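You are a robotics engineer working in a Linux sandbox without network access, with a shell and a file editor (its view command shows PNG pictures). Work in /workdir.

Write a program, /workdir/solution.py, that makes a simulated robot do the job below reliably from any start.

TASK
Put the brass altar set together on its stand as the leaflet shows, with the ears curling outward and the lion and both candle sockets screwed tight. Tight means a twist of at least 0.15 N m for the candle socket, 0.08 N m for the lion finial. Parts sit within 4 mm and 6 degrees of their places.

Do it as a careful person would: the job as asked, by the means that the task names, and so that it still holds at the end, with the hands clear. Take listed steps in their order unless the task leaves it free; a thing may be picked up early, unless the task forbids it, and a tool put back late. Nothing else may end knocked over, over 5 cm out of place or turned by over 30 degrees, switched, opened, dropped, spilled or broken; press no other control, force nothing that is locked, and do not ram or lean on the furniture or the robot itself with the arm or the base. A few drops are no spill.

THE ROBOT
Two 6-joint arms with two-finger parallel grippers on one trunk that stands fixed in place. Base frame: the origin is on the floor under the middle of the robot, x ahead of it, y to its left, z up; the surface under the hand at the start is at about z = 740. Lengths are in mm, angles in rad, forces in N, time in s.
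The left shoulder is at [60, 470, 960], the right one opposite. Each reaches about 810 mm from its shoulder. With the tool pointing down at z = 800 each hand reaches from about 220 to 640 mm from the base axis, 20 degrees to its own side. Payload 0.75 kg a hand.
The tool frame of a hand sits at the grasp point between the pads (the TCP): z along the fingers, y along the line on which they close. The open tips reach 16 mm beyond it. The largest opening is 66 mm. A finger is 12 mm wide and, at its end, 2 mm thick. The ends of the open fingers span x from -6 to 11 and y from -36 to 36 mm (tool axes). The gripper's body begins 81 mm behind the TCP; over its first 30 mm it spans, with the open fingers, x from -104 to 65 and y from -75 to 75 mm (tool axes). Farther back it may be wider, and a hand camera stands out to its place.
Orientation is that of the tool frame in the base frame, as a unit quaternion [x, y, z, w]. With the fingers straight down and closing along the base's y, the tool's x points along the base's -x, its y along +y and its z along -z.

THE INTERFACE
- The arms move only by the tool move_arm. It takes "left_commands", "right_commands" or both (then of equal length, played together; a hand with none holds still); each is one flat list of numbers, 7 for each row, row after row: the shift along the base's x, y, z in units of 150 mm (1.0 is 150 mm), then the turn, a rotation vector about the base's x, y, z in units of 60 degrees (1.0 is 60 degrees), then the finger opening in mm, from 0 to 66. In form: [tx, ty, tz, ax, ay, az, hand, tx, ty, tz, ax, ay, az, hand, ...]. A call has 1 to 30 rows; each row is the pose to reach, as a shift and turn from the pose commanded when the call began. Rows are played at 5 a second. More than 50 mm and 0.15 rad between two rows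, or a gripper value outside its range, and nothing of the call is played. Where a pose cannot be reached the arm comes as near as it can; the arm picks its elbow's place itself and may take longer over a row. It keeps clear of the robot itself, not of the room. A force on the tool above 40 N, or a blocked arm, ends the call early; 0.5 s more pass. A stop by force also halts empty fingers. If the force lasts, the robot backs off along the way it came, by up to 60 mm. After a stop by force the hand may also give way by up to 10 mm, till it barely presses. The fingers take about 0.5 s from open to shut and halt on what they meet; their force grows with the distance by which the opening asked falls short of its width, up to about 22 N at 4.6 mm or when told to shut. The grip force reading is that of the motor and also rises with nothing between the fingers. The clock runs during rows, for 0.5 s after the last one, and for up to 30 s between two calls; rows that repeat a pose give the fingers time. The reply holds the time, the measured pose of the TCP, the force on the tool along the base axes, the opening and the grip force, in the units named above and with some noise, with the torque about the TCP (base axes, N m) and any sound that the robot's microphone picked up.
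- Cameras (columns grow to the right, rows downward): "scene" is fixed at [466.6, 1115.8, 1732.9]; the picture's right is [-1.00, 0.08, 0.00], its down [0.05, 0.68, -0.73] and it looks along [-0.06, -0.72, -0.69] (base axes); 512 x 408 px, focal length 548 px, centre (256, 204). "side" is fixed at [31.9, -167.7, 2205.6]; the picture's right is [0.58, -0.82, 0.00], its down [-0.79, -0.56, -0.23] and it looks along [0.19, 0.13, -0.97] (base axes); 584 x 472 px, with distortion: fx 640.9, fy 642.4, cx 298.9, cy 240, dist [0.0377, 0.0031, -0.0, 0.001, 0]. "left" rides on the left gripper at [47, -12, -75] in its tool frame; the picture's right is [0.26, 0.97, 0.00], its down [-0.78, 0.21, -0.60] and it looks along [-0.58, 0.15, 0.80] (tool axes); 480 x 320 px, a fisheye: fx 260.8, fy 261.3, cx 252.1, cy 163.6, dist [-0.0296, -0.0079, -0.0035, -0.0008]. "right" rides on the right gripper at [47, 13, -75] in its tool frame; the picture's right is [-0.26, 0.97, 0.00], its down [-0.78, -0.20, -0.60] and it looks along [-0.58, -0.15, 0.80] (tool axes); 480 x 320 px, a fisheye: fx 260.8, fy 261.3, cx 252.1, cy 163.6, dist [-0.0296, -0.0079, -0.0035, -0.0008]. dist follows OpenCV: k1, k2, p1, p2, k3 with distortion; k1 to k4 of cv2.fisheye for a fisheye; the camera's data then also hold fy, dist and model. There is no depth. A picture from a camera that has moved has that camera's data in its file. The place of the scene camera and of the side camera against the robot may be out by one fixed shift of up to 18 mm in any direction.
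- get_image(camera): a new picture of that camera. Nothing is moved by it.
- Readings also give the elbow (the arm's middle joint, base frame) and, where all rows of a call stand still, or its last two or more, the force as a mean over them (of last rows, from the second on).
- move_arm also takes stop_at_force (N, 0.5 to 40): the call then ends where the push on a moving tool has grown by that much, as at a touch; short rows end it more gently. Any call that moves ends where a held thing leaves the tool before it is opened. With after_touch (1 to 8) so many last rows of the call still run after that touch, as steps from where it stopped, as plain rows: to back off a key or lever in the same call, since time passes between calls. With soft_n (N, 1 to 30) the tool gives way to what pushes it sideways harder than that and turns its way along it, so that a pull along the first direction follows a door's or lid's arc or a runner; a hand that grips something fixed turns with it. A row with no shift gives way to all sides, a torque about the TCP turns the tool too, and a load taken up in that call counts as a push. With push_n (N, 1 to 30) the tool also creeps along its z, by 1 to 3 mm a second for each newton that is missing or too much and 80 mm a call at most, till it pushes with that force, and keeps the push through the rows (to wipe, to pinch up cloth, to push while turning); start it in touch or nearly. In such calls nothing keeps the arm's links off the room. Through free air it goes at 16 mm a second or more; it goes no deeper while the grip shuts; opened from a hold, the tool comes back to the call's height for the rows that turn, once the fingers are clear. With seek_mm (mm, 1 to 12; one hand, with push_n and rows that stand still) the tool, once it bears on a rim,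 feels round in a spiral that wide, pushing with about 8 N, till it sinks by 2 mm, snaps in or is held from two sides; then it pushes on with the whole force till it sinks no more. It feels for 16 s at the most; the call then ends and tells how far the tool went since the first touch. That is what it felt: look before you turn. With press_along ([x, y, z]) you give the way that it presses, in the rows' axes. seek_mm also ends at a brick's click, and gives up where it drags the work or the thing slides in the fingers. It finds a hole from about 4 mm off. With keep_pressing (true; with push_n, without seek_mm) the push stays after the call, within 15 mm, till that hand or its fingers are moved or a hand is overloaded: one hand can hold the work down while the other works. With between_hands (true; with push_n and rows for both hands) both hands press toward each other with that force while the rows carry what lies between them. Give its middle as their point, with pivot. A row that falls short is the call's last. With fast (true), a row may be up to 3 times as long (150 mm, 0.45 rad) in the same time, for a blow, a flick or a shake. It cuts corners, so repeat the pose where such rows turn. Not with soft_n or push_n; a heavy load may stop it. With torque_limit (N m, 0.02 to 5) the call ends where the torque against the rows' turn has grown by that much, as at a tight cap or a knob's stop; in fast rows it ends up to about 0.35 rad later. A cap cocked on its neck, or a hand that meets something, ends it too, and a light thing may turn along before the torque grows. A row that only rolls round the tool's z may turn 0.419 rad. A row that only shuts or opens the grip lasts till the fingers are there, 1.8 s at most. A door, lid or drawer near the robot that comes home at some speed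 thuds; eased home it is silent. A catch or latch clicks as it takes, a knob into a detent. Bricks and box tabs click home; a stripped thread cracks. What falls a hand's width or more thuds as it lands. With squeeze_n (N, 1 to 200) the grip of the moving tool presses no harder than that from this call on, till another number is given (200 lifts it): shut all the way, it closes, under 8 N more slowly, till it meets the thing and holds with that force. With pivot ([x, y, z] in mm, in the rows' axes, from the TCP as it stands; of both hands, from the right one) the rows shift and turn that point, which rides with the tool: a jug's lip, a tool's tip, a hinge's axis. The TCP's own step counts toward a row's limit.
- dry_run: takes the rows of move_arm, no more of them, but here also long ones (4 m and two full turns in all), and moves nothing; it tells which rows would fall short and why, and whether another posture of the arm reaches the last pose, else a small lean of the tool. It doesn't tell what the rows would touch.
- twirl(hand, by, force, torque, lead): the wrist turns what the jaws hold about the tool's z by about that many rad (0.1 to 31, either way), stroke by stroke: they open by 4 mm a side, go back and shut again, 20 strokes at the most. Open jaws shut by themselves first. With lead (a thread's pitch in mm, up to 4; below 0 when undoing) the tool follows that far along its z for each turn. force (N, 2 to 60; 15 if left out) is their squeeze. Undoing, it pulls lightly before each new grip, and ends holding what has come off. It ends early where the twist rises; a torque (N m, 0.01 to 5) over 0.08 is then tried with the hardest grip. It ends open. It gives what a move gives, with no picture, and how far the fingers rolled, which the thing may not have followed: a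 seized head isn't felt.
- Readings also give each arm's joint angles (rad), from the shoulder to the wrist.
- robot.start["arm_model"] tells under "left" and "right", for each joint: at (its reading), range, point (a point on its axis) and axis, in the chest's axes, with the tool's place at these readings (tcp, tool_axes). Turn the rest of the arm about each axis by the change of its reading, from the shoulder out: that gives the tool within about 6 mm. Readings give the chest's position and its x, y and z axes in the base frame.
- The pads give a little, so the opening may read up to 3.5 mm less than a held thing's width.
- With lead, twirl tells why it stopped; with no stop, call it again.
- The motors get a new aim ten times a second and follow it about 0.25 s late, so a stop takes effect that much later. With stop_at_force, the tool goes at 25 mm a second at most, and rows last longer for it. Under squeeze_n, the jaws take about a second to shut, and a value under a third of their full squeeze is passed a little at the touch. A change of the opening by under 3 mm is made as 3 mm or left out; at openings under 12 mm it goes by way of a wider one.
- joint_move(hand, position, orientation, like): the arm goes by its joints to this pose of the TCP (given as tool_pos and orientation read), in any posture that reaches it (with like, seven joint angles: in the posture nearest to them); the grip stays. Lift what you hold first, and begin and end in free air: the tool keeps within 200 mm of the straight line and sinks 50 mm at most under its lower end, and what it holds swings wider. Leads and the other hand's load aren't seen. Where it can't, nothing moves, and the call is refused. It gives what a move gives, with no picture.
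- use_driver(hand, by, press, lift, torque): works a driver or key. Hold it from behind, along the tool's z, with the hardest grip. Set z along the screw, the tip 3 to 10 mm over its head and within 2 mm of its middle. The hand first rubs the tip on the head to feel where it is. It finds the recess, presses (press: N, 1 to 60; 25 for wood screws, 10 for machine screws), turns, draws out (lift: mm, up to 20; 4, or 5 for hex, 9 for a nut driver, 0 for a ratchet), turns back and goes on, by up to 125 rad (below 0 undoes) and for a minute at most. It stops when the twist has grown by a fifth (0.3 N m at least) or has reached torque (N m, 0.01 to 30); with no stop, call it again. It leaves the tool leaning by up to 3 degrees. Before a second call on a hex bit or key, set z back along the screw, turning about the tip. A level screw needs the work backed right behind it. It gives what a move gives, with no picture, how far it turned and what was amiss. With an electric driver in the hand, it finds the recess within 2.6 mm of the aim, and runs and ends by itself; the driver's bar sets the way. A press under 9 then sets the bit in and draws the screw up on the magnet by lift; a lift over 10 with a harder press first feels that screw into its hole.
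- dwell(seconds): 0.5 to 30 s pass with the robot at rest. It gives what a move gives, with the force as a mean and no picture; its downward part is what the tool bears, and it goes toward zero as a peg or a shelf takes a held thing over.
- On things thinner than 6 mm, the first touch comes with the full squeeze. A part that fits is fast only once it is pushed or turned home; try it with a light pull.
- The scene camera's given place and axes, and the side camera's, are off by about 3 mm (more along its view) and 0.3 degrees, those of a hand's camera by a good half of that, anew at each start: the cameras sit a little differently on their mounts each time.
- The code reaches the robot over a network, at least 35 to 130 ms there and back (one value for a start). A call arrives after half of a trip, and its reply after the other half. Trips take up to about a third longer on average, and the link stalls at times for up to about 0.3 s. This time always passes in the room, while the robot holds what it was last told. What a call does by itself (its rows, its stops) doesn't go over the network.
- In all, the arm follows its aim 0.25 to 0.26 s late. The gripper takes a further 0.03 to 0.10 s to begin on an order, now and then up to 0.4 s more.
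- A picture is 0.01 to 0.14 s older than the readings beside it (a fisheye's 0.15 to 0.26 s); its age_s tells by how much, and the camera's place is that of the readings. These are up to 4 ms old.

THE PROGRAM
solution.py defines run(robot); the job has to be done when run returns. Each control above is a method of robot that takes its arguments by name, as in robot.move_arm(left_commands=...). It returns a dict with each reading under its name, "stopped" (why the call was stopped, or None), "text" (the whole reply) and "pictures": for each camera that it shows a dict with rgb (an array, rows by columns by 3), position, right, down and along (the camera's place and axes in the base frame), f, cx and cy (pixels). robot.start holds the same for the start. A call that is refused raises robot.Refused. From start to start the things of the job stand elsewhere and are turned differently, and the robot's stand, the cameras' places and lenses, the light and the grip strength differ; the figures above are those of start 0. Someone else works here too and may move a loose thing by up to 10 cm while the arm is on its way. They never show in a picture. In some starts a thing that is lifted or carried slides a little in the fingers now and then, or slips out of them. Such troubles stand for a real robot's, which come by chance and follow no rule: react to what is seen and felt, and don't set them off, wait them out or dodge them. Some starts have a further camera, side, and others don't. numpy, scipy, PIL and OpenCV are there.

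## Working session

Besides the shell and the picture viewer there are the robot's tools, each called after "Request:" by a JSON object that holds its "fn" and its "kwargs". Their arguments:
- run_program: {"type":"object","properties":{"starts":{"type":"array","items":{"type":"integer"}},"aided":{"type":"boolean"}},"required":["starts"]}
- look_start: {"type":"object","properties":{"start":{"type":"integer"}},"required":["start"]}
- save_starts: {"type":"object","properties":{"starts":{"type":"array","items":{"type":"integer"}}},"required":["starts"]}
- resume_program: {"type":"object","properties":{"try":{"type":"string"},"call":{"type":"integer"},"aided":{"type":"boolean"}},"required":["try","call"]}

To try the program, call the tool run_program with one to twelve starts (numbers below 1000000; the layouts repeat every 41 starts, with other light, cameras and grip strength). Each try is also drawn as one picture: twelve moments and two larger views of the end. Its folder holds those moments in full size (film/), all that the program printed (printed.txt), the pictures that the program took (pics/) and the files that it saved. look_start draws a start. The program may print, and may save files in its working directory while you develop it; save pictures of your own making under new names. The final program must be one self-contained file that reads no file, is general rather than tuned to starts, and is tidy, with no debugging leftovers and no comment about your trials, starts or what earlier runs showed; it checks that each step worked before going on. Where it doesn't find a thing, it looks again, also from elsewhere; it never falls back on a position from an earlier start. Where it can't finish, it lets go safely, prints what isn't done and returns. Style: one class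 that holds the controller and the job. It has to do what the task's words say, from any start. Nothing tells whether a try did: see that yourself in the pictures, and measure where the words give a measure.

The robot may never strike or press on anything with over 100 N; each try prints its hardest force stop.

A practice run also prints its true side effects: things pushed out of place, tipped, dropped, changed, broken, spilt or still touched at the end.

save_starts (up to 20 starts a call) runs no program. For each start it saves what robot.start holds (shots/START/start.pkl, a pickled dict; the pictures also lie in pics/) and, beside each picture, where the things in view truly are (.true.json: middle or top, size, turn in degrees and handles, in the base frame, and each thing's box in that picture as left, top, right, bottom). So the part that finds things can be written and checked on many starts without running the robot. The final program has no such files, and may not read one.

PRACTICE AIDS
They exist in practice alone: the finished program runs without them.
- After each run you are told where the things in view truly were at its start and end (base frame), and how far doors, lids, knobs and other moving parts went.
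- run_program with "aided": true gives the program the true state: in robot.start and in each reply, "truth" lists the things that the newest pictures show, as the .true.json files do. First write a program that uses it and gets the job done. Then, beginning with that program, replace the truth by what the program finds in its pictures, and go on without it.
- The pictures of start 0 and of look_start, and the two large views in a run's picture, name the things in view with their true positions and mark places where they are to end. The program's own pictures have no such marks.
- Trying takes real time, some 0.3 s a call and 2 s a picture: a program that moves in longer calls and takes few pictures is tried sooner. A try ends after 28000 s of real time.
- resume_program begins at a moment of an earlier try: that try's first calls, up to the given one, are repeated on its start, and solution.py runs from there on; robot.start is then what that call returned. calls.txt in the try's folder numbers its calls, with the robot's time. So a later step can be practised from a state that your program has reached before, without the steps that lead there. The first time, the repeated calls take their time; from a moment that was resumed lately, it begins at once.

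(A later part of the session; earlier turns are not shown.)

```bash
cd /workdir && cat src/e_job.py
```

```text
from b_see import *
from d_parts import *

# ---------------------------------------------------------------- the controller and the job

ARM_DOUBT = np.r_[np.array([1.2, 0.6, 0.7, 3.2, 2.5, 3.0]) * DEG, spread((0.4, 0.5, 0.05), (7, 3.5, 1.2)),
                  spread(0.25, (1.5, 1.5, 2.8))]  # joints' zeros, the shoulder's mount, the camera's mount
COUNTS = {"stand": 1, "rack": 1, "burner": 1, "ear": 2, "lid": 1, "lion": 1, "foot": 2, "baluster": 2, "catcher": 2,
          "sleeve": 2, "socket": 2, "candle": 2}
RELAY_COST = 2.5
CELL = 4.0
GRID = np.stack(np.meshgrid(np.arange(100, 1000, CELL), np.arange(-700, 850, CELL), indexing="ij"), -1)


class AltarJob:
    """Holds what is known of the arms and the parts, moves the arms and does the job."""

    def __init__(self, robot):
        self.robot = robot
        self.rng = np.random.default_rng(1)
        self.arms = [Rec(hand=hand, span=np.arange(18) + 18 * i, error=np.zeros(18), held=None, hold=None,
                         opening=66.0, trim=np.zeros(12), trim_cov=np.diag(np.full(12, 0.1 * DEG) ** 2))
                     for i, hand in enumerate(HANDS)]
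        kinds = [kind for kind, count in COUNTS.items() for _ in range(count)]
        self.things = [Rec(kind=kind, form=KINDS[kind], span=np.arange(6) + 36 + 6 * i, T=np.eye(4), holder=None,
                           lost=True, seat=None, fit=None) for i, kind in enumerate(kinds)]
        self.cov = np.diag(np.r_[ARM_DOUBT, ARM_DOUBT, np.ones(6 * len(kinds))] ** 2)
        self.seats = seats_on(self.things[0])
        self.room, self.bare = None, None
        self.note(robot.start)
        for arm in self.arms:
            arm.aim = frames(SHOULDER[arm.hand], arm.q)[-1]
            arm.mount = inverse(arm.aim) @ read_camera(robot.start["pictures"][arm.hand]).given

    def all_of(self, kind):
        return [thing for thing in self.things if thing.kind == kind]

    # ------------------------------------------------------------ readings and motion

    def note(self, reply):
        """Keeps the readings of a reply. The tool's place refines the rounded joint angles."""
        for arm in self.arms:
            q = np.array(reply[arm.hand + "_joint angles"])[JOINTS] * SENSE[arm.hand]
            links = frames(SHOULDER[arm.hand], q)
            J = (adjoint(pose(-links[-1][:3, 3])) @ joint_twists(links))[3:]
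            miss = np.array(reply[arm.hand + "_tool_pos"]) - links[-1][:3, 3]
            arm.q = q + J.T @ np.linalg.solve(J @ J.T + 1e5 * np.eye(3), miss)
            arm.gap, arm.squeeze = reply[arm.hand + "_finger_gap"], reply[arm.hand + "_grip_force"]
            arm.force = np.array(reply.get(arm.hand + "_mean force", reply[arm.hand + "_ft_force"]))
            arm.torque = np.array(reply[arm.hand + "_torque"])
        return reply

    def links(self, arm, q=None, error=None):
        """Where the links truly are at these readings."""
        error = arm.error if error is None else error
        return frames(SHOULDER[arm.hand] @ nudge(error[6:12]), (arm.q if q is None else q) + error[:6])

    def tool(self, arm, q=None):
        return self.links(arm, q)[-1]

    def joints(self, arm, T):
        """The readings at which the tool truly has these poses."""
        return joints_for(inverse(SHOULDER[arm.hand] @ nudge(arm.error[6:12])) @ T, 1) - arm.error[:6]

    def where(self, thing):
        return thing.T if thing.holder is None else self.tool(thing.holder) @ thing.T

    def give(self, arm, q):
        """How far the joints sag at these angles, and how far they trail their aim when they slide."""
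        torques = weight_torques(q, arm.held.form.kg if arm.held else 0.0)
        return SAG * torques + arm.trim[:6], np.maximum(friction_band(torques) + arm.trim[6:], 0.03 * DEG)

    def aimed(self, arm):
        """The joint angles that the motors aim at."""
        options = [joints_for(inverse(SHOULDER[arm.hand]) @ arm.aim, flip) for flip in (1, -1)]
        q = min(options, key=lambda option: abs(option - arm.q).sum())
        swing = q[3] - arm.q[3] if abs(arm.q[4]) < 8 * DEG else 0.0
        return q + np.array([0, 0, 0, -1, 0, 1]) * swing

    def send(self, arm, aims, opening=None, **options):
        """Plays tool poses, as the robot reckons them, row by row. Returns why it stopped, if it did."""
        arm.opening = arm.opening if opening is None else float(np.clip(opening, 0, 66))
        for first in range(0, len(aims), 30):
            chunk = aims[first:first + 30]
            rows = np.c_[(chunk[:, :3, 3] - arm.aim[:3, 3]) / 150,
                         twist_of(chunk @ inverse(arm.aim))[:, :3] / (60 * DEG), np.full(len(chunk), arm.opening)]
            reply = self.note(self.robot.move_arm(**{arm.hand + "_commands": rows.ravel().tolist()}, **options))
            arm.aim = chunk[-1]
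            if reply["stopped"]:
                self.forget_aim(arm)
                return reply["stopped"]
        return None

    def forget_aim(self, arm):
        """After a call that moved the aim by itself, takes it to be where the arm would rest as it stands."""
        arm.aim = frames(SHOULDER[arm.hand], arm.q - self.give(arm, arm.q)[0])[-1]
        arm.trim_cov[:6, :6] += np.eye(6) * (0.5 * DEG) ** 2

    def play(self, arm, path, opening=None, learn=True, rest=1, **options):
        """Takes the joints through rows of angles, aiming past them by their sag and friction."""
        path = np.r_[arm.q[None], path]
        sag, band = self.give(arm, path)
        sides = [np.clip((self.aimed(arm) - arm.q + sag[0]) / band[0], -1, 1)]
        for step in np.diff(path, axis=0):
            sides.append(np.clip(sides[-1] + step / (0.07 * DEG), -1, 1))
        aims = frames(SHOULDER[arm.hand], (path - sag + np.array(sides) * band)[1:])[-1]
        lead = twist_of(inverse(arm.aim) @ aims[0])
        extra = int(max(length(lead[:3]) / 0.14, length(lead[3:]) / 45))
        aims = np.r_[between(arm.aim, aims[0], np.arange(1, extra + 1) / (extra + 1)), aims, aims[[-1] * rest]]
        stopped = self.send(arm, aims, opening, **options)
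        travel = abs(path[-1] - path[max(0, len(path) - 4)])
        arm.trim_cov[:6, :6] += np.diag(np.minimum(0.004 * abs(path[-1] - path[0]) + 0.01 * DEG, 0.15 * DEG) ** 2)
        if learn and not stopped and abs(arm.q - path[-1]).max() < 5 * DEG:
            links = self.links(arm)
            spill = np.linalg.pinv(adjoint(inverse(links[-1])) @ joint_twists(links)) * spread(0.13, 0.45)
            loose = np.where((abs(sides[-1]) > 0.99) & (travel > 0.25 * DEG), 0.04 * DEG, 0.6 * band[-1])
            H = np.c_[np.eye(6), -np.diag(sides[-1])]
            gain = arm.trim_cov @ H.T @ np.linalg.inv(H @ arm.trim_cov @ H.T + spill @ spill.T + np.diag(loose ** 2))
            arm.trim += gain @ (arm.q - path[-1])
            arm.trim_cov -= gain @ H @ arm.trim_cov
        return stopped

    def paced(self, arm, way, speed):
        """Rows along a dense way of joint angles, at a speed in mm a row, eased at both ends."""
        poses = self.tool(arm, way)
        moves = twist_of(inverse(poses[:-1]) @ poses[1:])
        effort = np.max([length(moves[:, 3:]), 310 * length(moves[:, :3]), 200 * abs(np.diff(way, axis=0)).max(1)], 0)
        marks = np.r_[0, np.cumsum(effort + 1e-6)]
        count = 1
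        while True:
            pace = np.minimum(np.minimum(0.4 * np.arange(1, count + 1), 0.2 * np.arange(count, 0, -1) ** 1.5), 1)
            if pace.sum() * speed >= marks[-1]:
                spots = np.cumsum(pace) / pace.sum() * marks[-1]
                return np.stack([np.interp(spots, marks, column) for column in way.T], -1)
            count += 1

    def line(self, arm, goal, speed=20.0, **options):
        """Takes the tool straight to a true pose."""
        way = np.unwrap(self.joints(arm, between(self.tool(arm), goal, np.linspace(0, 1, 25))), axis=0)
        return self.play(arm, self.paced(arm, np.clip(way, LOWER, UPPER), speed), **options)

    def swing(self, arm, stops, speed=36.0, **options):
        """Takes the joints straight from each set of angles to the next."""
        stops = np.array([arm.q, *stops])
        marks = np.linspace(0, len(stops) - 1, 60 * len(stops))
        way = np.stack([np.interp(marks, np.arange(len(stops)), column) for column in stops.T], -1)
        stopped = self.play(arm, self.paced(arm, way, speed), **options)
        if not stopped and abs(arm.q - stops[-1]).max() > 25 * DEG:
            self.repose(arm, stops[-1])
        return stopped

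    def repose(self, arm, q):
        """Goes to these joint angles where rows have left the wrist in another posture."""
        T, like = frames(SHOULDER[arm.hand], q)[-1], np.zeros(7)
        like[JOINTS] = q * SENSE[arm.hand]
        try:
            self.note(self.robot.joint_move(hand=arm.hand, position=T[:3, 3].tolist(), like=like.tolist(),
                                            orientation=Rotation.from_matrix(T[:3, :3]).as_quat().tolist()))
        except self.robot.Refused:
            return
        arm.aim = T
        self.play(arm, q[None], learn=False, rest=2)

    def fingers(self, arm, opening, rows=3, **options):
        return self.send(arm, arm.aim[None].repeat(rows, 0), opening, **options)

    # ------------------------------------------------------------ the filter

    def picture(self, arm):
        cam = read_camera(self.robot.get_image(camera=arm.hand)["pictures"][arm.hand])
        links = frames(SHOULDER[arm.hand], arm.q)
        J = adjoint(inverse(links[-1])) @ joint_twists(links) / spread(0.03, 0.1)[:, None]
        miss = twist_of(inverse(links[-1]) @ cam.given @ inverse(arm.mount)) / spread(0.03, 0.1)
        cam.q = arm.q + np.linalg.solve(J.T @ J + np.eye(6) / (0.05 * DEG) ** 2, J.T @ miss)
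        cam.arm, cam.gap = arm, arm.gap
        return self.pose_camera(cam)

    def pose_camera(self, cam, without=None):
        """Gives a picture its camera's true pose, and the bodies that may hide something in it."""
        tool = self.tool(cam.arm, cam.q)
        cam.T = tool @ cam.arm.mount @ nudge(cam.arm.error[12:])
        back = inverse(cam.T)
        cam.bodies = [(finger, back @ tool @ at(y=side * cam.gap / 2)) for finger, side in zip(FINGERS, (1, -1))]
        cam.bodies += [(t.form.mesh, back @ self.where(t)) for t in self.things if not t.lost and t is not without]
        return cam

    def put(self, thing, T, doubt, holder=None, frame=None):
        """Sets a thing's pose, in the base frame or in a tool's, and the doubt of it in a frame."""
        frame = pose(carry(T, thing.form.mesh.middle * UP)) if frame is None else frame
        A = adjoint(inverse(T) @ frame) * doubt
        self.cov[thing.span], self.cov[:, thing.span] = 0, 0
        self.cov[np.ix_(thing.span, thing.span)] = A @ A.T + 1e-12 * np.eye(6)
        thing.T, thing.holder, thing.lost = T, holder, False

    def loosen(self, thing, doubt, frame=None):
        """Allows that a thing has moved a little."""
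        A = adjoint(inverse(thing.T) @ (pose(thing.T[:3, 3]) if frame is None else frame)) * doubt
        self.cov[np.ix_(thing.span, thing.span)] += A @ A.T

    def in_view(self, cam, things, y):
        """The fingers and things in the camera's frame after the change y of the filter's state, the picture's
        joint noise and each body's own misfit; and how their twists follow y."""
        size, arm = len(self.cov), cam.arm
        carriers = {None: (np.eye(4), np.zeros((6, len(y))))}
        for holder in self.arms:
            q = cam.q + y[size:size + 6] if holder is arm else holder.q
            links, moves = self.links(holder, q, holder.error + y[holder.span]), np.zeros((6, len(y)))
            moves[:, holder.span[:12]] = np.c_[joint_twists(links), adjoint(SHOULDER[holder.hand])]
            moves[:, size:size + 6] = joint_twists(links) * (holder is arm)
            carriers[holder.hand] = links[-1], moves
        tool, eye_moves = carriers[arm.hand][0], carriers[arm.hand][1].copy()
        eye = tool @ arm.mount @ nudge((arm.error + y[arm.span])[12:])
        eye_moves[:, arm.span[12:]] = adjoint(eye)
        entries = [(finger, arm.hand, at(y=side * cam.gap / 2), None) for finger, side in zip(FINGERS, (1, -1))]
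        entries += [(t.form.mesh, t.holder and t.holder.hand, t.T @ nudge(y[t.span]), t.span) for t in things]
        bodies, blocks = [], []
        for index, (shape, hand, T, span) in enumerate(entries):
            T, own = carriers[hand][0] @ T, size + 6 + 6 * index + np.arange(6)
            block = adjoint(inverse(T)) @ (carriers[hand][1] - eye_moves)
            block[:, own] = np.eye(6)
            if span is not None:
                block[:, span] = np.eye(6)
            bodies.append((shape, inverse(eye) @ T @ nudge(y[own])))
            blocks.append(block)
        return bodies, np.concatenate(blocks)

    @staticmethod
    def misfit(cam, shape, T, floor):
        """The covariance of the twist by which a body's outline may seem to be off in one picture."""
        sight = shape.middle - inverse(T)[:3, 3]
        pixel = length(sight) / cam.f[0]
        shift = floor + 0.2 * pixel
        A = adjoint(pose(shape.middle)) * np.r_[np.full(3, shift / shape.radius), np.full(3, shift)]
        depth = np.r_[0, 0, 0, sight * 0.25 * pixel / shape.radius]
        return A @ A.T + np.outer(depth, depth)

    def absorb(self, cam, turn=(0, 0, 0), with_fingers=False):
        """Corrects the arm's errors and the things' poses by the edges in a picture."""
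        self.pose_camera(cam)
        things = [thing for thing in self.things if not thing.lost]
        size, count = len(self.cov), len(things) + 2
        self.cov[cam.arm.span, cam.arm.span] += (0.006 * ARM_DOUBT) ** 2
        prior = block_diag(self.cov, np.eye(6) * (0.035 * DEG) ** 2,
                           *[self.misfit(cam, *body, 0.08 if i > 1 else 0.8) for i, body in enumerate(cam.bodies)])
        y = np.zeros(len(prior))
        y[cam.arm.span[12:15]] = turn
        for thing in things:
            thing.fit = None
        for reach, shrink in ((12, (1, 0.7, 0.5)), (7, (0.4, 0.25, 0.15)), (4, (0.1, 0, 0))):
            bodies, A = self.in_view(cam, things, y)
            e = visible_edges(cam, bodies, range(0 if with_fingers else 2, count))
            if e is None:
                return
            find_edges(cam, e, reach)
            J = np.zeros((len(e.x), count, 6))
            J[np.arange(len(e.x)), e.body] = np.c_[cross(e.x, e.normal), e.normal] / e.size[:, None]
            J, spread_of = J.reshape(len(e.x), -1), prior @ A.T
            S, start = A @ spread_of, A @ y
            wide = np.minimum(np.sqrt(((J @ S) * J).sum(1)) * 1.5, 6.0)
            for share in shrink:
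                sigma = np.hypot(share * wide, 0.9)
                offsets, trust = match(e, J @ (A @ y - start), sigma)
                weighted = J.T * trust / sigma ** 2
                solver = np.linalg.inv(np.eye(len(S)) + weighted @ J @ S)
                y = spread_of @ (solver @ (weighted @ (offsets + J @ start)))
        self.cov -= spread_of[:size] @ solver @ weighted @ J @ spread_of[:size].T
        self.cov = (self.cov + self.cov.T) / 2
        for arm in self.arms:
            arm.error = arm.error + y[arm.span]
        for index, thing in enumerate(things, 2):
            thing.T = thing.T @ nudge(y[thing.span])
            mine = some(e, (e.body == index) & e.marked)
            if len(mine.x) >= 12:
                gain, seen = contrast(cam, mine, bodies[index][1], 1.7 * np.median(mine.size))
                thing.fit = gain / seen if seen >= max(12, len(mine.x) / 2) else None
        self.pose_camera(cam)

    # ------------------------------------------------------------ finding things

    def table_map(self, cams, stuffs, height):
        """For each cell at a height over the table: in how many pictures it shows the stuffs, and is in view."""
        points = np.concatenate([GRID, np.full(GRID.shape[:2] + (1,), TABLE_Z + height)], -1)
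        shown, seen = np.zeros(GRID.shape[:2]), np.zeros(GRID.shape[:2])
        for cam in cams:
            X = carry(inverse(cam.T), points)
            uv = project(cam, X)
            free = open_at(cam, uv) & (length(X) < 2.6 * (cam.T[2, 3] - TABLE_Z))
            like = sum(stuff_at(cam, stuff, uv) for stuff in stuffs) * free
            asked = like > 0.2
            free[asked] = np.isinf(first_hit(cam.bodies[2:], unit(X[asked]))[0])
            shown, seen = shown + like * free, seen + free
        return shown, seen

    def blobs(self, cams, stuffs, height, split):
        """Middle and area of each patch of some stuffs that no known thing accounts for, or of each of its lobes."""
        shown, seen = self.table_map(cams, stuffs, height)
        mask = ndimage.binary_opening(shown > 0.62 * seen + 0.1, np.ones((2, 2)))
        labels, count = ndimage.label(mask)
        if split and count:
            depth = ndimage.gaussian_filter(ndimage.distance_transform_edt(mask), 1.0)
            peaks, count = ndimage.label(mask & (depth == ndimage.maximum_filter(depth, 5)))
            labels = peaks[tuple(ndimage.distance_transform_edt(peaks == 0, return_indices=True)[1])] * mask
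        found = [GRID[labels == k] for k in range(1, count + 1)]
        return [Rec(middle=cells.mean(0), area=len(cells) * CELL ** 2) for cells in found if len(cells) > 6]

    def best_views(self, cams, point, count):
        """The pictures that show a point from nearest."""
        def rank(cam):
            X = carry(inverse(cam.T), point + 22 * np.r_[np.eye(3), -np.eye(3)[:2]])
            return length(X).mean() / (open_at(cam, project(cam, X)).mean() ** 3 + 1e-3)

        return [cam for cam in sorted(cams, key=rank)[:count] if rank(cam) < 2500]

    def recognise(self, cams, form, middle, reach=14.0):
        """The best pose of a kind of part at rest near a spot, and its score."""
        tries = []
        for rest in form.rests:
            upright = lean_of(rest) < 0.1
            steps = 1 if upright and form.turns > 2 else 10 // (form.turns if upright else 1)
            for step in range(steps):
                frame = at(*middle, TABLE_Z, step * 36 * DEG)
                wide = spread((0, 0, 22 * (steps > 1)), (reach, reach, 0))
                tries.append(best_pose(cams[:3], form.mesh, frame @ rest, frame, wide, self.rng, 2, 120) + (wide,))
        refined = [best_pose(cams, form.mesh, T, pose(carry(T, form.mesh.middle)), 0.4 * wide, self.rng, 3, 100)
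                   for T, _, wide in sorted(tries, key=lambda entry: -entry[1])[:2]]
        return max(refined, key=lambda entry: entry[1])

    def search(self, cams, split=False):
        """Looks in these pictures for the things that are lost."""
        for stuffs, height in (((PINE, RED), 20), ((BRASS,), 7), ((RED,), 6)):
            wanted = [t for t in self.things if t.lost and np.bincount(t.form.mesh.stuff).argmax() == stuffs[0]]
            if not wanted:
                continue
            offers = []
            for blob in self.blobs([self.pose_camera(cam) for cam in cams], stuffs, height, split):
                views = self.best_views(cams, np.r_[blob.middle, TABLE_Z + 15], 5)
                for kind in {thing.kind for thing in wanted}:
                    size = np.ptp(KINDS[kind].mesh.V, axis=0)
                    if views and (0.5 if kind == "rack" else 0.15) < blob.area / (size[0] * size[1]) < 6:
                        offers.append((*self.recognise(views, KINDS[kind], blob.middle), kind, blob))
            taken = []
            for T, score, kind, blob in sorted(offers, key=lambda offer: -offer[1]):
                thing = next((t for t in wanted if t.lost and t.kind == kind), None)
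                if thing and score > 0.5 and not any(blob is other for other in taken):
                    taken.append(blob)
                    self.set_down(thing, T, 3.0)
                    thing.score = score
                    if kind == "rack":
                        self.fill_rack(cams, thing)

    def set_down(self, thing, T, doubt):
        """Notes that a thing rests at a pose, to within so many mm sideways."""
        upright = lean_of(T) < 0.1
        yaw = 0.01 if upright and thing.form.turns > 2 else min(2 * doubt / thing.form.mesh.radius / DEG, 8)
        tilt = 0.15 if upright else 4
        self.put(thing, T, spread((tilt, tilt, yaw), (doubt, doubt, 0.15 if upright else 1.0)), frame=pose(T[:3, 3]))

    def fill_rack(self, cams, rack):
        """Finds which way round the rack stands and what stands in its slots."""
        views = self.best_views([self.pose_camera(cam) for cam in cams], carry(rack.T, (0, 0, 50)), 5)
        options = []
        for R in (rack.T, rack.T @ at(yaw=np.pi)):
            found = []
            for kind, x in RACK_SLOTS:
                slot = R @ at(x, 0, RACK_FLOOR)
                found.append(max((best_pose(views, KINDS[kind].mesh, slot @ at(yaw=yaw), slot, spread(1, (3, 3, 0)),
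                                            self.rng, 2, 60) + (slot @ at(yaw=yaw), kind) for yaw in (0, np.pi)),
                                 key=lambda entry: entry[1]))
            options.append((sum(entry[1] for entry in found), R, found))
        _, R, found = max(options, key=lambda option: option[0])
        self.set_down(rack, R, 3.0)
        for _, score, slot, kind in found:
            thing = next((t for t in self.all_of(kind) if t.lost), None)
            if thing and score > 0.3:
                self.put(thing, slot, spread((2, 2, 3 if kind == "ear" else 0.01), (2, 2, 0.2)), frame=slot)
                thing.score = score

    def find_stand(self, cams):
        """Finds the stand in pictures whose cameras are not yet known well, and from it the arms' errors."""
        stand = self.all_of("stand")[0]
        shown, seen = self.table_map(cams, (WOOD, RED), STAND_TOP)
        share = (shown / (seen + 1)).astype(np.float32)
        best = (0, None)
        for yaw in np.arange(0, 180, 5) * DEG:
            spots = abs(np.stack(np.mgrid[-50:51, -50:51], -1) * CELL @ at(yaw=yaw)[:2, :2])
            votes = cv2.filter2D(share, -1, (spots < (190, 58)).all(-1).astype(np.float32), borderType=0)
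            if votes.max() > best[0]:
                best = (votes.max(), at(*GRID[np.unravel_index(votes.argmax(), votes.shape)], TABLE_Z, yaw))
        if best[1] is None:
            return False
        self.set_down(stand, best[1], 25.0)
        good = 0
        for cam in sorted(cams, key=lambda cam: -self.share_in_view(cam, stand)):
            if self.share_in_view(cam, stand) > 0.35:
                self.pose_camera(cam, stand)
                doubt = np.sqrt(np.diag(self.cov)[cam.arm.span[3:6]].sum()) / DEG
                T, score = best_pose([cam], stand.form.mesh, stand.T, cam.T, spread(min(3 * doubt + 2, 13), 0),
                                     self.rng, 5, 900)
                if score > 0.35:
                    self.absorb(cam, twist_of(inverse(cam.T) @ stand.T @ inverse(T) @ cam.T)[:3], True)
                    good += (stand.fit or 0) > 0.5
        return good >= 4

    def share_in_view(self, cam, thing):
        points = carry(inverse(self.pose_camera(cam).T) @ thing.T, thing.form.balls[:, :3])
        return open_at(cam, project(cam, points)).mean()

    def reabsorb(self, cams):
        """Fits everything to these pictures anew, starting from what is known."""
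        self.cov[:36], self.cov[:, :36] = 0, 0
        self.cov[:36, :36] = np.diag(np.tile(0.4 * ARM_DOUBT, 2) ** 2)
        for thing in self.things:
            if not thing.lost:
                self.loosen(thing, spread((0, 0, 1 if thing.form.turns <= 2 else 0), (2, 2, 0)))
        for cam in cams:
            self.absorb(cam, with_fingers=True)

    def map_room(self, cams):
        """Finds where the table is bare, and how far each spot over it is from things that aren't of the job."""
        cells = GRID[::2, ::2]
        levels = (np.arange(42) + 0.5) * 2 * CELL
        points = np.concatenate([cells, np.full(cells.shape[:2] + (1,), TABLE_Z)], -1)

        def sight(spots):
            shown, seen = np.zeros(spots.shape[:-1]), np.zeros(spots.shape[:-1])
            for cam in cams:
                uv = project(cam, carry(inverse(cam.T), spots))
                free = open_at(cam, uv) & (stuff_at(cam, BRASS, uv) < 0.5)
                shown, seen = shown + free * (stuff_at(cam, TEAL, uv) > 0.7), seen + free
            return shown > np.minimum(0.3 * seen, 1), seen

        bare, seen = sight(points)
        hull = cv2.convexHull(np.argwhere(ndimage.binary_opening(bare, iterations=4))[:, ::-1].astype(np.int32))
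        table = cv2.fillConvexPoly(np.zeros(bare.shape, np.uint8), hull, 1) > 0
        apart = clearance(pose(points + 5 * UP), np.zeros((1, 4)), self.solids(), 60.0)
        covered = ndimage.binary_opening(~bare & (seen > 1) & (apart > 10), np.ones((3, 3)))
        taken = ndimage.binary_opening(ndimage.binary_erosion(table, iterations=3) & covered & (apart > 30), iterations=2)
        taken = ndimage.binary_dilation(taken, iterations=4, mask=covered)
        filled = np.zeros(bare.shape + levels.shape, bool)
        filled[taken] = np.cumsum(sight(points[taken][:, None] + levels[:, None] * UP)[0], axis=1) < 2
        self.room = ndimage.distance_transform_edt(~filled, 2 * CELL).astype(np.float32)
        self.bare = ndimage.distance_transform_edt(table & ~taken, 2 * CELL)
```

```bash
cd /workdir && cat src/f_plan.py src/g_work.py
```

```text
    # ------------------------------------------------------------ planning

    def solids(self, without=()):
        """The solids of the things that stand about."""
        return [(thing.T @ place, half, corner) for thing in self.things for place, half, corner in thing.form.solids
                if not (thing.lost or thing.holder or any(thing is other for other in without))]

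    def fixed_solids(self, arm, parked=False):
        """The table, the robot's platform and the other arm, as it stands or at its rest."""
        other = self.other(arm)
        links = self.links(other, REST * MIRROR[other.hand] if parked else None)
        limbs = [(links[5] @ at(-20, 0, -105), np.array([88, 78, 122]), 30)]
        limbs += [(links[link] @ at(z=150), np.array([55, 55, 195]), 55) for link in (1, 2)]
        return [solid(2000, 2000, 0, TABLE_Z)] + ROBOT_SOLIDS + limbs

    def free_space(self, T, balls, solids):
        """For each pose, how far balls that ride on it are from the solids and from things that aren't of the job."""
        cells = np.rint((carry(T, balls[:, :3]) - np.r_[GRID[0, 0], TABLE_Z + CELL]) / (2 * CELL)).astype(int)
        room = self.room[tuple(np.moveaxis(np.clip(cells, 0, np.array(self.room.shape) - 1), -1, 0))]
        return np.minimum(clearance(T, balls, solids), (room - balls[:, 3] - CELL).min(-1))

    def strain(self, arm, P):
        """How awkward tool poses are for an arm's joints."""
        q = self.joints(arm, P)
        ends = ramp(q - LOWER, *MARGINS[0]) + ramp(UPPER - q, *MARGINS[1])
        return 1.5 * ends.sum(-1) + 2 * ramp(q[..., 4], 7 * DEG, 28 * DEG) + 0.15 * q[..., 3] ** 2 + 0.03 * q[..., 5] ** 2

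    def crowding(self, arm, P, opening, thing, bases):
        """How closely the arm passes other things at these tool poses; the fingers may be near the thing's bases."""
        fixed, others = self.fixed_solids(arm, True), self.solids([thing, *bases])
        below = [(base.T @ place, half, corner) for base in bases for place, half, corner in base.form.solids]
        cost = 2 * ramp(self.free_space(P, GRIPPER_BALLS, fixed + others + below), 3, 25)
        rows = np.flatnonzero(np.isfinite(cost))
        P, fingers = P[rows], finger_balls(opening)
        links = self.links(arm, self.joints(arm, P))
        cost[rows] += (2 * ramp(self.free_space(P, fingers, others + fixed[1:]), 1.5, 14)
                       + 0.5 * ramp(clearance(P, fingers, below + fixed[:1]), 0, 5)
                       + sum(ramp(self.free_space(links[link], balls, fixed + others + below), 8, 35)
                             for link, balls in LINK_BALLS))
        return cost

    def grip_costs(self, arm, thing, places, holds, rise, bases=(), keep=24):
        """The cost of each hold at each place, and of the way up from it, for each of the places' like turns."""
        P = places[:, None] @ np.array([hold.T for hold in holds])[:, None]
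        stages = [(0, 0), (rise + 20, 0), (35, 35), (17, 17)] + [(h, 0) for h in np.arange(25, rise + 10, 30)]
        cost = self.strain(arm, P)
        for stage in stages[1:3]:
            rows = np.isfinite(cost)
            cost[rows] = np.maximum(cost[rows], self.strain(arm, raised(P[rows], *stage)))
        cost[cost > np.sort(cost, -1)[..., min(keep, cost.shape[-1]) - 1, None]] = np.inf
        widths, worst = np.array([hold.width for hold in holds])[:, None], np.zeros(cost.shape)
        for width, stage in itertools.product(np.unique(widths), stages):
            rows = np.isfinite(cost + worst) & (widths == width)
            if rows.any():
                worst[rows] = np.maximum(worst[rows], self.crowding(arm, raised(P[rows], *stage), opening_for(width),
                                                                    thing, bases))
        return cost + worst

    def goal(self, seat):
        return seat.T if seat.base is None else seat.base.thing.T @ seat.T

    def turns_at(self, seat, thing):
        """The ways in which a thing may be turned in a seat."""
        count = 24 if seat.twist else thing.form.turns
        return at(yaw=np.arange(count) * 2 * np.pi / count)

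    def bases_of(self, seat):
        """The things under a seat."""
        bases = [] if seat.base is None else [seat.base.thing] + self.bases_of(seat.base)
        return bases + [s.thing for s in self.seats if seat.base is s.base and s.done and s.T[2, 3] < seat.T[2, 3]]

    def pick_costs(self, arm, thing):
        places = thing.T @ at(yaw=np.arange(thing.form.turns) * 2 * np.pi / thing.form.turns)
        bases, rise = (self.bases_of(thing.seat), thing.seat.rise) if thing.seat else ([], 15)
        bases = bases + [rack for rack in self.all_of("rack") if not rack.lost and thing.kind in ("ear", "candle")]
        return self.grip_costs(arm, thing, places[None], thing.form.holds, rise, bases)[0], places

    def seat_costs(self, arm, thing, seat, holds):
        places = self.goal(seat) @ self.turns_at(seat, thing)
        return self.grip_costs(arm, thing, places[None], holds, seat.rise, self.bases_of(seat))[0]

    def spare_places(self, thing, count):
        """Poses at which a thing could be set down on the table."""
        form = thing.form
        cells = GRID[::2, ::2][self.bare > form.mesh.radius + 15]
        cells = cells[(cells[:, 0] > 240) & (length(cells - (400, 0)) < 520)]
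        cells = cells[self.rng.permutation(len(cells))[:12 * count]]
        apart = clearance(at(*cells.T, TABLE_Z + 10), np.zeros((1, 4)), self.solids([thing]), 150.0)
        cells = cells[apart > form.footing + 22][:count]
        rests = np.array(form.rests[:1] if lean_of(form.rests[0]) < 0.1 else form.rests)
        yaws = self.rng.uniform(0, 2 * np.pi, len(cells))
        return at(*cells.T, TABLE_Z, yaws) @ rests[self.rng.integers(len(rests), size=len(cells))]

    def plan(self, thing, seat, shun=(), relay=True):
        """The cheapest way for a thing to its seat: straight, or by way of a place on the table where it is taken
        anew. Gives the cost and the first leg's arm, hold and seat."""
        holds = thing.form.holds
        own = np.array([hold.cost for hold in holds])
        picks = np.array([self.pick_costs(arm, thing)[0].min(1) + own for arm in self.arms])
        for hand, index in shun:
            picks[HANDS.index(hand), index] += 1.0
        ends = np.array([self.seat_costs(arm, thing, seat, holds).min(1) for arm in self.arms])
        a, h = np.unravel_index(np.argmin(picks + ends), picks.shape)
        best = Rec(cost=picks[a, h] + ends[a, h], arm=self.arms[a], hold=h, seat=seat, thing=thing)
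        if not relay or best.cost < RELAY_COST + 1.5:
            return best
        places = self.spare_places(thing, 70 if thing.form.turns > 2 else 300)
        turned = places[:, None] @ at(yaw=np.arange(thing.form.turns) * 2 * np.pi / thing.form.turns)
        there = np.full((len(places),) + picks.shape, np.inf)
        for a, arm in enumerate(self.arms):
            useful = np.flatnonzero(np.isfinite(picks[a]) | np.isfinite(ends[a]))
            if len(useful) and len(places):
                there[:, a, useful] = self.grip_costs(arm, thing, turned, [holds[h] for h in useful], 15, keep=3).min(2)
        onward = (there + ends + own).min((1, 2), initial=np.inf)
        way = 0.002 * length(places[:, :3, 3] - thing.T[:3, 3])
        total = there + picks + (RELAY_COST + np.minimum(onward, 40) + way)[:, None, None]
        if total.min(initial=np.inf) < best.cost:
            p, a, h = np.unravel_index(np.argmin(total), total.shape)
            spot = Rec(kind=thing.kind, base=None, T=places[p], rise=0.0, play=2.0, twist=0.0)
            return Rec(cost=total[p, a, h], arm=self.arms[a], hold=h, seat=spot, thing=thing)
        return best

    def travel(self, arm, q, opening=None):
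        """Goes to these joint angles by the shortest of some ways that keeps clear of everything."""
        opening = arm.opening if opening is None else opening
        balls = np.r_[GRIPPER_BALLS, finger_balls(arm.gap if arm.held else max(opening, arm.gap))]
        if arm.held:
            balls = np.r_[balls, np.c_[carry(arm.held.T, arm.held.form.balls[:, :3]), np.full(24, 3.0)]]
        solids, lift = self.solids() + self.fixed_solids(arm), np.array([0, -1, 0.15, 0, 0.85, 0]) * DEG
        ways = [[arm.q + a * lift, q + b * lift] for a in (0, 6, 12, 20, 30) for b in (0, 6, 12, 20, 30)]
        ways += [[end + self.rng.uniform(0, 35) * lift + self.rng.normal(0, 1, 6) * [4, 6, 12, 10, 15, 15] * DEG
                  for end in (arm.q, q)] for _ in range(60)]
        ways = [np.array([arm.q, *np.clip(way, np.maximum(LOWER + 0.15, [-9, -9, 0, -9, 0.15, -9]), UPPER - 0.1), q])
                for way in ways]
        best = (-np.inf, None)
        for stops in sorted(ways, key=lambda way: length(np.diff(way, axis=0) * [3, 3, 2, 1, 1, 0.5]).sum()):
            count = np.ceil(length(np.diff(stops, axis=0) * [3, 3, 2, 1, 1, 0.6]) / (7 * DEG)).astype(int) + 1
            links = self.links(arm, np.concatenate([np.linspace(*ends, n) for *ends, n in zip(stops, stops[1:], count)]))
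            space = np.min([self.free_space(links[link], b, solids) for link, b in LINK_BALLS + [(5, balls)]], 0)
            height = (carry(links[5], balls[:, :3])[..., 2] - balls[:, 3]).min(1) - TABLE_Z
            aside = [length(links[5][:, :2, 3] - links[5][end, :2, 3]) for end in (0, -1)]
            spare = np.minimum(
                space - np.min([30 + 0 * space, space[0] + 0.2 * aside[0], space[-1] + 0.2 * aside[1]], 0) + 2,
                0.1 * (height - np.min([190 + 0 * space, height[0] + aside[0], height[-1] + aside[1]], 0) + 40))
            best = max(best, (spare.min() + min(space.min(), 0) * 3, stops), key=lambda entry: entry[0])
            if best[0] >= 0:
                break
        if best[0] < 0: self.say("travel spare", best[0])  # dev
        return self.swing(arm, best[1][1:], 24.0 if arm.held else 36.0, opening=opening)

    def other(self, arm):
        return self.arms[arm is self.arms[0]]

    def park(self, arm):
        if abs(arm.q - REST * MIRROR[arm.hand]).max() > 6 * DEG:
            self.travel(arm, REST * MIRROR[arm.hand])

    def viewpoint(self, arm, points, taste, nearest=150.0):
        """Joint angles at which an arm's camera has a free view of some points; taste gives the cost of each
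        line of sight. None if there is no such view."""
        count, middle = 6000, np.mean(points, 0)
        sight = unit(self.rng.normal(size=(count, 3)))
        sight[:, 2] = -abs(sight[:, 2])
        far = self.rng.uniform(nearest, nearest + 300, count)
        right = unit(cross(sight, self.rng.normal(size=(count, 3))))
        eye = pose(middle - far[:, None] * sight)
        eye[:, :3, :3] = np.stack([right, cross(sight, right), sight], -1)
        P = eye @ pose(turn=(-12 * DEG, 0, 0)) @ inverse(arm.mount)
        cost = 0.5 * self.strain(arm, P) + far / 100 + taste(sight)
        order = np.argsort(cost)[:400]
        order = order[np.isfinite(cost[order])]
        P, eye, cost = P[order], eye[order, :3, 3], cost[order]
        solids, q = self.solids() + self.fixed_solids(arm), self.joints(arm, P)
        links, other = self.links(arm, q), self.other(arm)
        for link, balls in LINK_BALLS + [(5, np.r_[GRIPPER_BALLS, finger_balls(66)])]:
            cost += ramp(self.free_space(links[link], balls, solids), 22, 40)
        balls = np.r_[GRIPPER_BALLS, finger_balls(other.gap)]
        spots = carry(self.tool(other), balls[:, :3])
        for point in points:
            rays = unit(eye - point)
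            reach = np.clip((spots - point) @ rays.T, 0, 500)
            miss = length((spots - point)[:, None] - reach[..., None] * rays) - balls[:, 3:]
            marks = pose(point + rays[:, None] * np.arange(12, 150, 6)[:, None])
            hidden = (miss.min(0) < 3) | (clearance(marks, np.zeros((1, 4)), self.solids(), 5.0).min(1) < 0)
            cost += 6.0 * hidden / len(points)
        return q[cost.argmin()] if np.isfinite(cost).any() else None
    # ------------------------------------------------------------ looking

    def survey(self):
        """Pictures of the whole table from both hands."""
        cams = []
        for arm, other in (self.arms, self.arms[::-1]):
            self.swing(other, [REST * MIRROR[other.hand]], opening=66)
            for q in SURVEY * MIRROR[arm.hand]:
                self.swing(arm, [q], opening=66)
                cams.append(self.picture(arm))
        return cams

    def study(self, cams):
        print("stand", self.find_stand(cams))
        self.search(cams)
        self.reabsorb(cams)
        self.search(cams)
        self.search(cams, split=True)
        self.map_room([self.pose_camera(cam) for cam in cams])

    def look(self, arm):
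        """Takes a picture and learns from it."""
        cam = self.picture(arm)
        if arm.held:
            self.loosen(arm.held, spread((0.1, 0.4, 0.1), (0.15, 0.05, 0.15)), at(2.5, 0, 10))
        self.absorb(cam, with_fingers=True)
        return cam

    # ------------------------------------------------------------ taking and placing

    def settle(self, arm, target, within, tries=3):
        """Brings the tool to a pose, as closely as its readings tell."""
        for _ in range(tries):
            miss = twist_of(inverse(target) @ self.tool(arm))
            if length(miss[3:]) < within and length(miss[:3]) < 1.2 * within * DEG:
                break
            self.line(arm, target, 12.0)

    def pick(self, arm, thing, index):
        hold = thing.form.holds[index]
        costs, places = self.pick_costs(arm, thing)
        grasp = inverse(thing.T) @ places[costs[index].argmin()] @ hold.T
        self.park(self.other(arm))
        self.travel(arm, self.joints(arm, raised(thing.T @ grasp, 35, 35)), opening_for(hold.width))
        for back in (35, 0):
            self.settle(arm, raised(thing.T @ grasp, back, back), 1.0 + back / 3, 2)
            self.look(arm)
            self.say("pick", back, "fit", thing.fit, "off", twist_of(inverse(raised(thing.T @ grasp, back, back)) @ self.tool(arm)) / spread(1, 1))  # dev
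        self.settle(arm, thing.T @ grasp, 0.8, 2)
        before = self.tool(arm)
        self.fingers(arm, 0)
        self.say("gap", arm.gap, "of", hold.width, "force", arm.squeeze, "moved", twist_of(inverse(before) @ self.tool(arm)) / spread(1, 1))  # dev
        if not hold.width - 6 < arm.gap < hold.width + 5:
            raise RuntimeError(f"the fingers missed the {thing.kind}")
        self.take_over(arm, thing, hold)
        self.line(arm, raised(self.tool(arm), (thing.seat.rise if thing.seat else 15) + 20), 10.0)
        self.look(arm)
        self.say("held fit", thing.fit, "in hand", twist_of(grasp @ thing.T) / spread(1, 1), "gap", arm.gap)  # dev

    def take_over(self, arm, thing, hold):
        """Notes that a thing now rides in the fingers, which have centred it."""
        T = inverse(self.tool(arm)) @ thing.T
        T = at(y=-carry(T, hold.point)[1]) @ T
        self.put(thing, T, spread((1.0, 1.5, 2.0), (0.8, 0.3, 0.6)), arm, pose(carry(T, hold.point)))
        arm.held, arm.hold = thing, hold

    def place(self, arm, seat):
        thing = arm.held
        hold = Rec(T=inverse(thing.T), width=arm.hold.width)
        turn = self.turns_at(seat, thing)[self.seat_costs(arm, thing, seat, [hold])[0].argmin()]

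        def target(height):
            return raised(self.goal(seat) @ turn @ inverse(thing.T), height)

        def height():
            return self.where(thing)[2, 3] - self.goal(seat)[2, 3]

        def tell(what):  # dev
            self.say(what, "fit", thing.fit, "off", twist_of(inverse(self.goal(seat) @ turn) @ self.where(thing)) / spread(1, 1), "F", arm.force, "gap", arm.gap)  # dev

        self.travel(arm, self.joints(arm, target(seat.rise + 20)))
        self.look(arm)
        tell("above")  # dev
        self.settle(arm, target(seat.rise + 5), 0.7)
        self.look(arm)
        tell("hover")  # dev
        self.settle(arm, target(seat.rise + 4), 0.5)
        tell("settled")  # dev
        self.line(arm, target(max(seat.rise - 9, -3)), 4.0, learn=False)
        tell("entered")  # dev
        if seat.rise - 9 > -3 and not seat.twist:
            if height() > seat.rise - 4:
                raise RuntimeError("blocked")
            self.line(arm, target(-3), 8.0, learn=False)
            tell("down")  # dev
        self.mark("placed")  # dev
        self.look(arm)
        tell("seen")  # dev
        if seat.twist:
            self.screw(arm, seat)
        self.let_go(arm, seat)
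        self.line(arm, raised(self.tool(arm), 35, 35), 10.0)
        self.look(arm)
        tell("left")  # dev
        if seat.rise > 30:
            self.line(arm, raised(self.tool(arm), seat.rise - 30))

    def screw(self, arm, seat):
        pass

    def let_go(self, arm, seat):
        thing = arm.held
        T = self.where(thing)
        self.fingers(arm, opening_for(arm.hold.width))
        arm.held = None
        self.put(thing, T, spread(1.5, (1, 1, 1.5)))
        if seat.base is not None:
            thing.seat, seat.thing, seat.done = seat, thing, True

    def next_leg(self, seats):
        """The best first leg toward these seats, which are for one kind of part."""
        things = [thing for thing in self.all_of(seats[0].kind) if not thing.seat and not thing.lost]
        legs = [[self.plan(thing, seat, relay=False) for seat in seats] for thing in things]
        pairings = [list(zip(order, range(len(seats)))) for order in itertools.permutations(range(len(things)))]
        pairs = min(pairings, key=lambda pairs: sum(min(legs[t][s].cost, 12) for t, s in pairs))
        t, s = min(pairs, key=lambda pair: legs[pair[0]][pair[1]].cost)
        return self.plan(things[t], seats[s]) if legs[t][s].cost > RELAY_COST + 1.5 else legs[t][s]

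    def work(self):
        if self.room is None:
            self.study(self.survey())
        while not all(seat.done for seat in self.seats):
            kind = next(seat.kind for seat in self.seats if not seat.done)
            self.mark(kind)  # dev
            leg = self.next_leg([seat for seat in self.seats if seat.kind == kind and not seat.done])
            self.say("leg", leg.arm.hand, "cost", round(leg.cost, 2), "pitch", np.round(lean_of(leg.thing.form.holds[leg.hold].T @ DOWN) / DEG), "hold", leg.hold, "relay" if leg.seat.base is None else "")  # dev
            if leg.cost == np.inf:
                raise RuntimeError("no way")
            self.pick(leg.arm, leg.thing, leg.hold)
            self.place(leg.arm, leg.seat)


def run(robot):
    AltarJob(robot).work()
```

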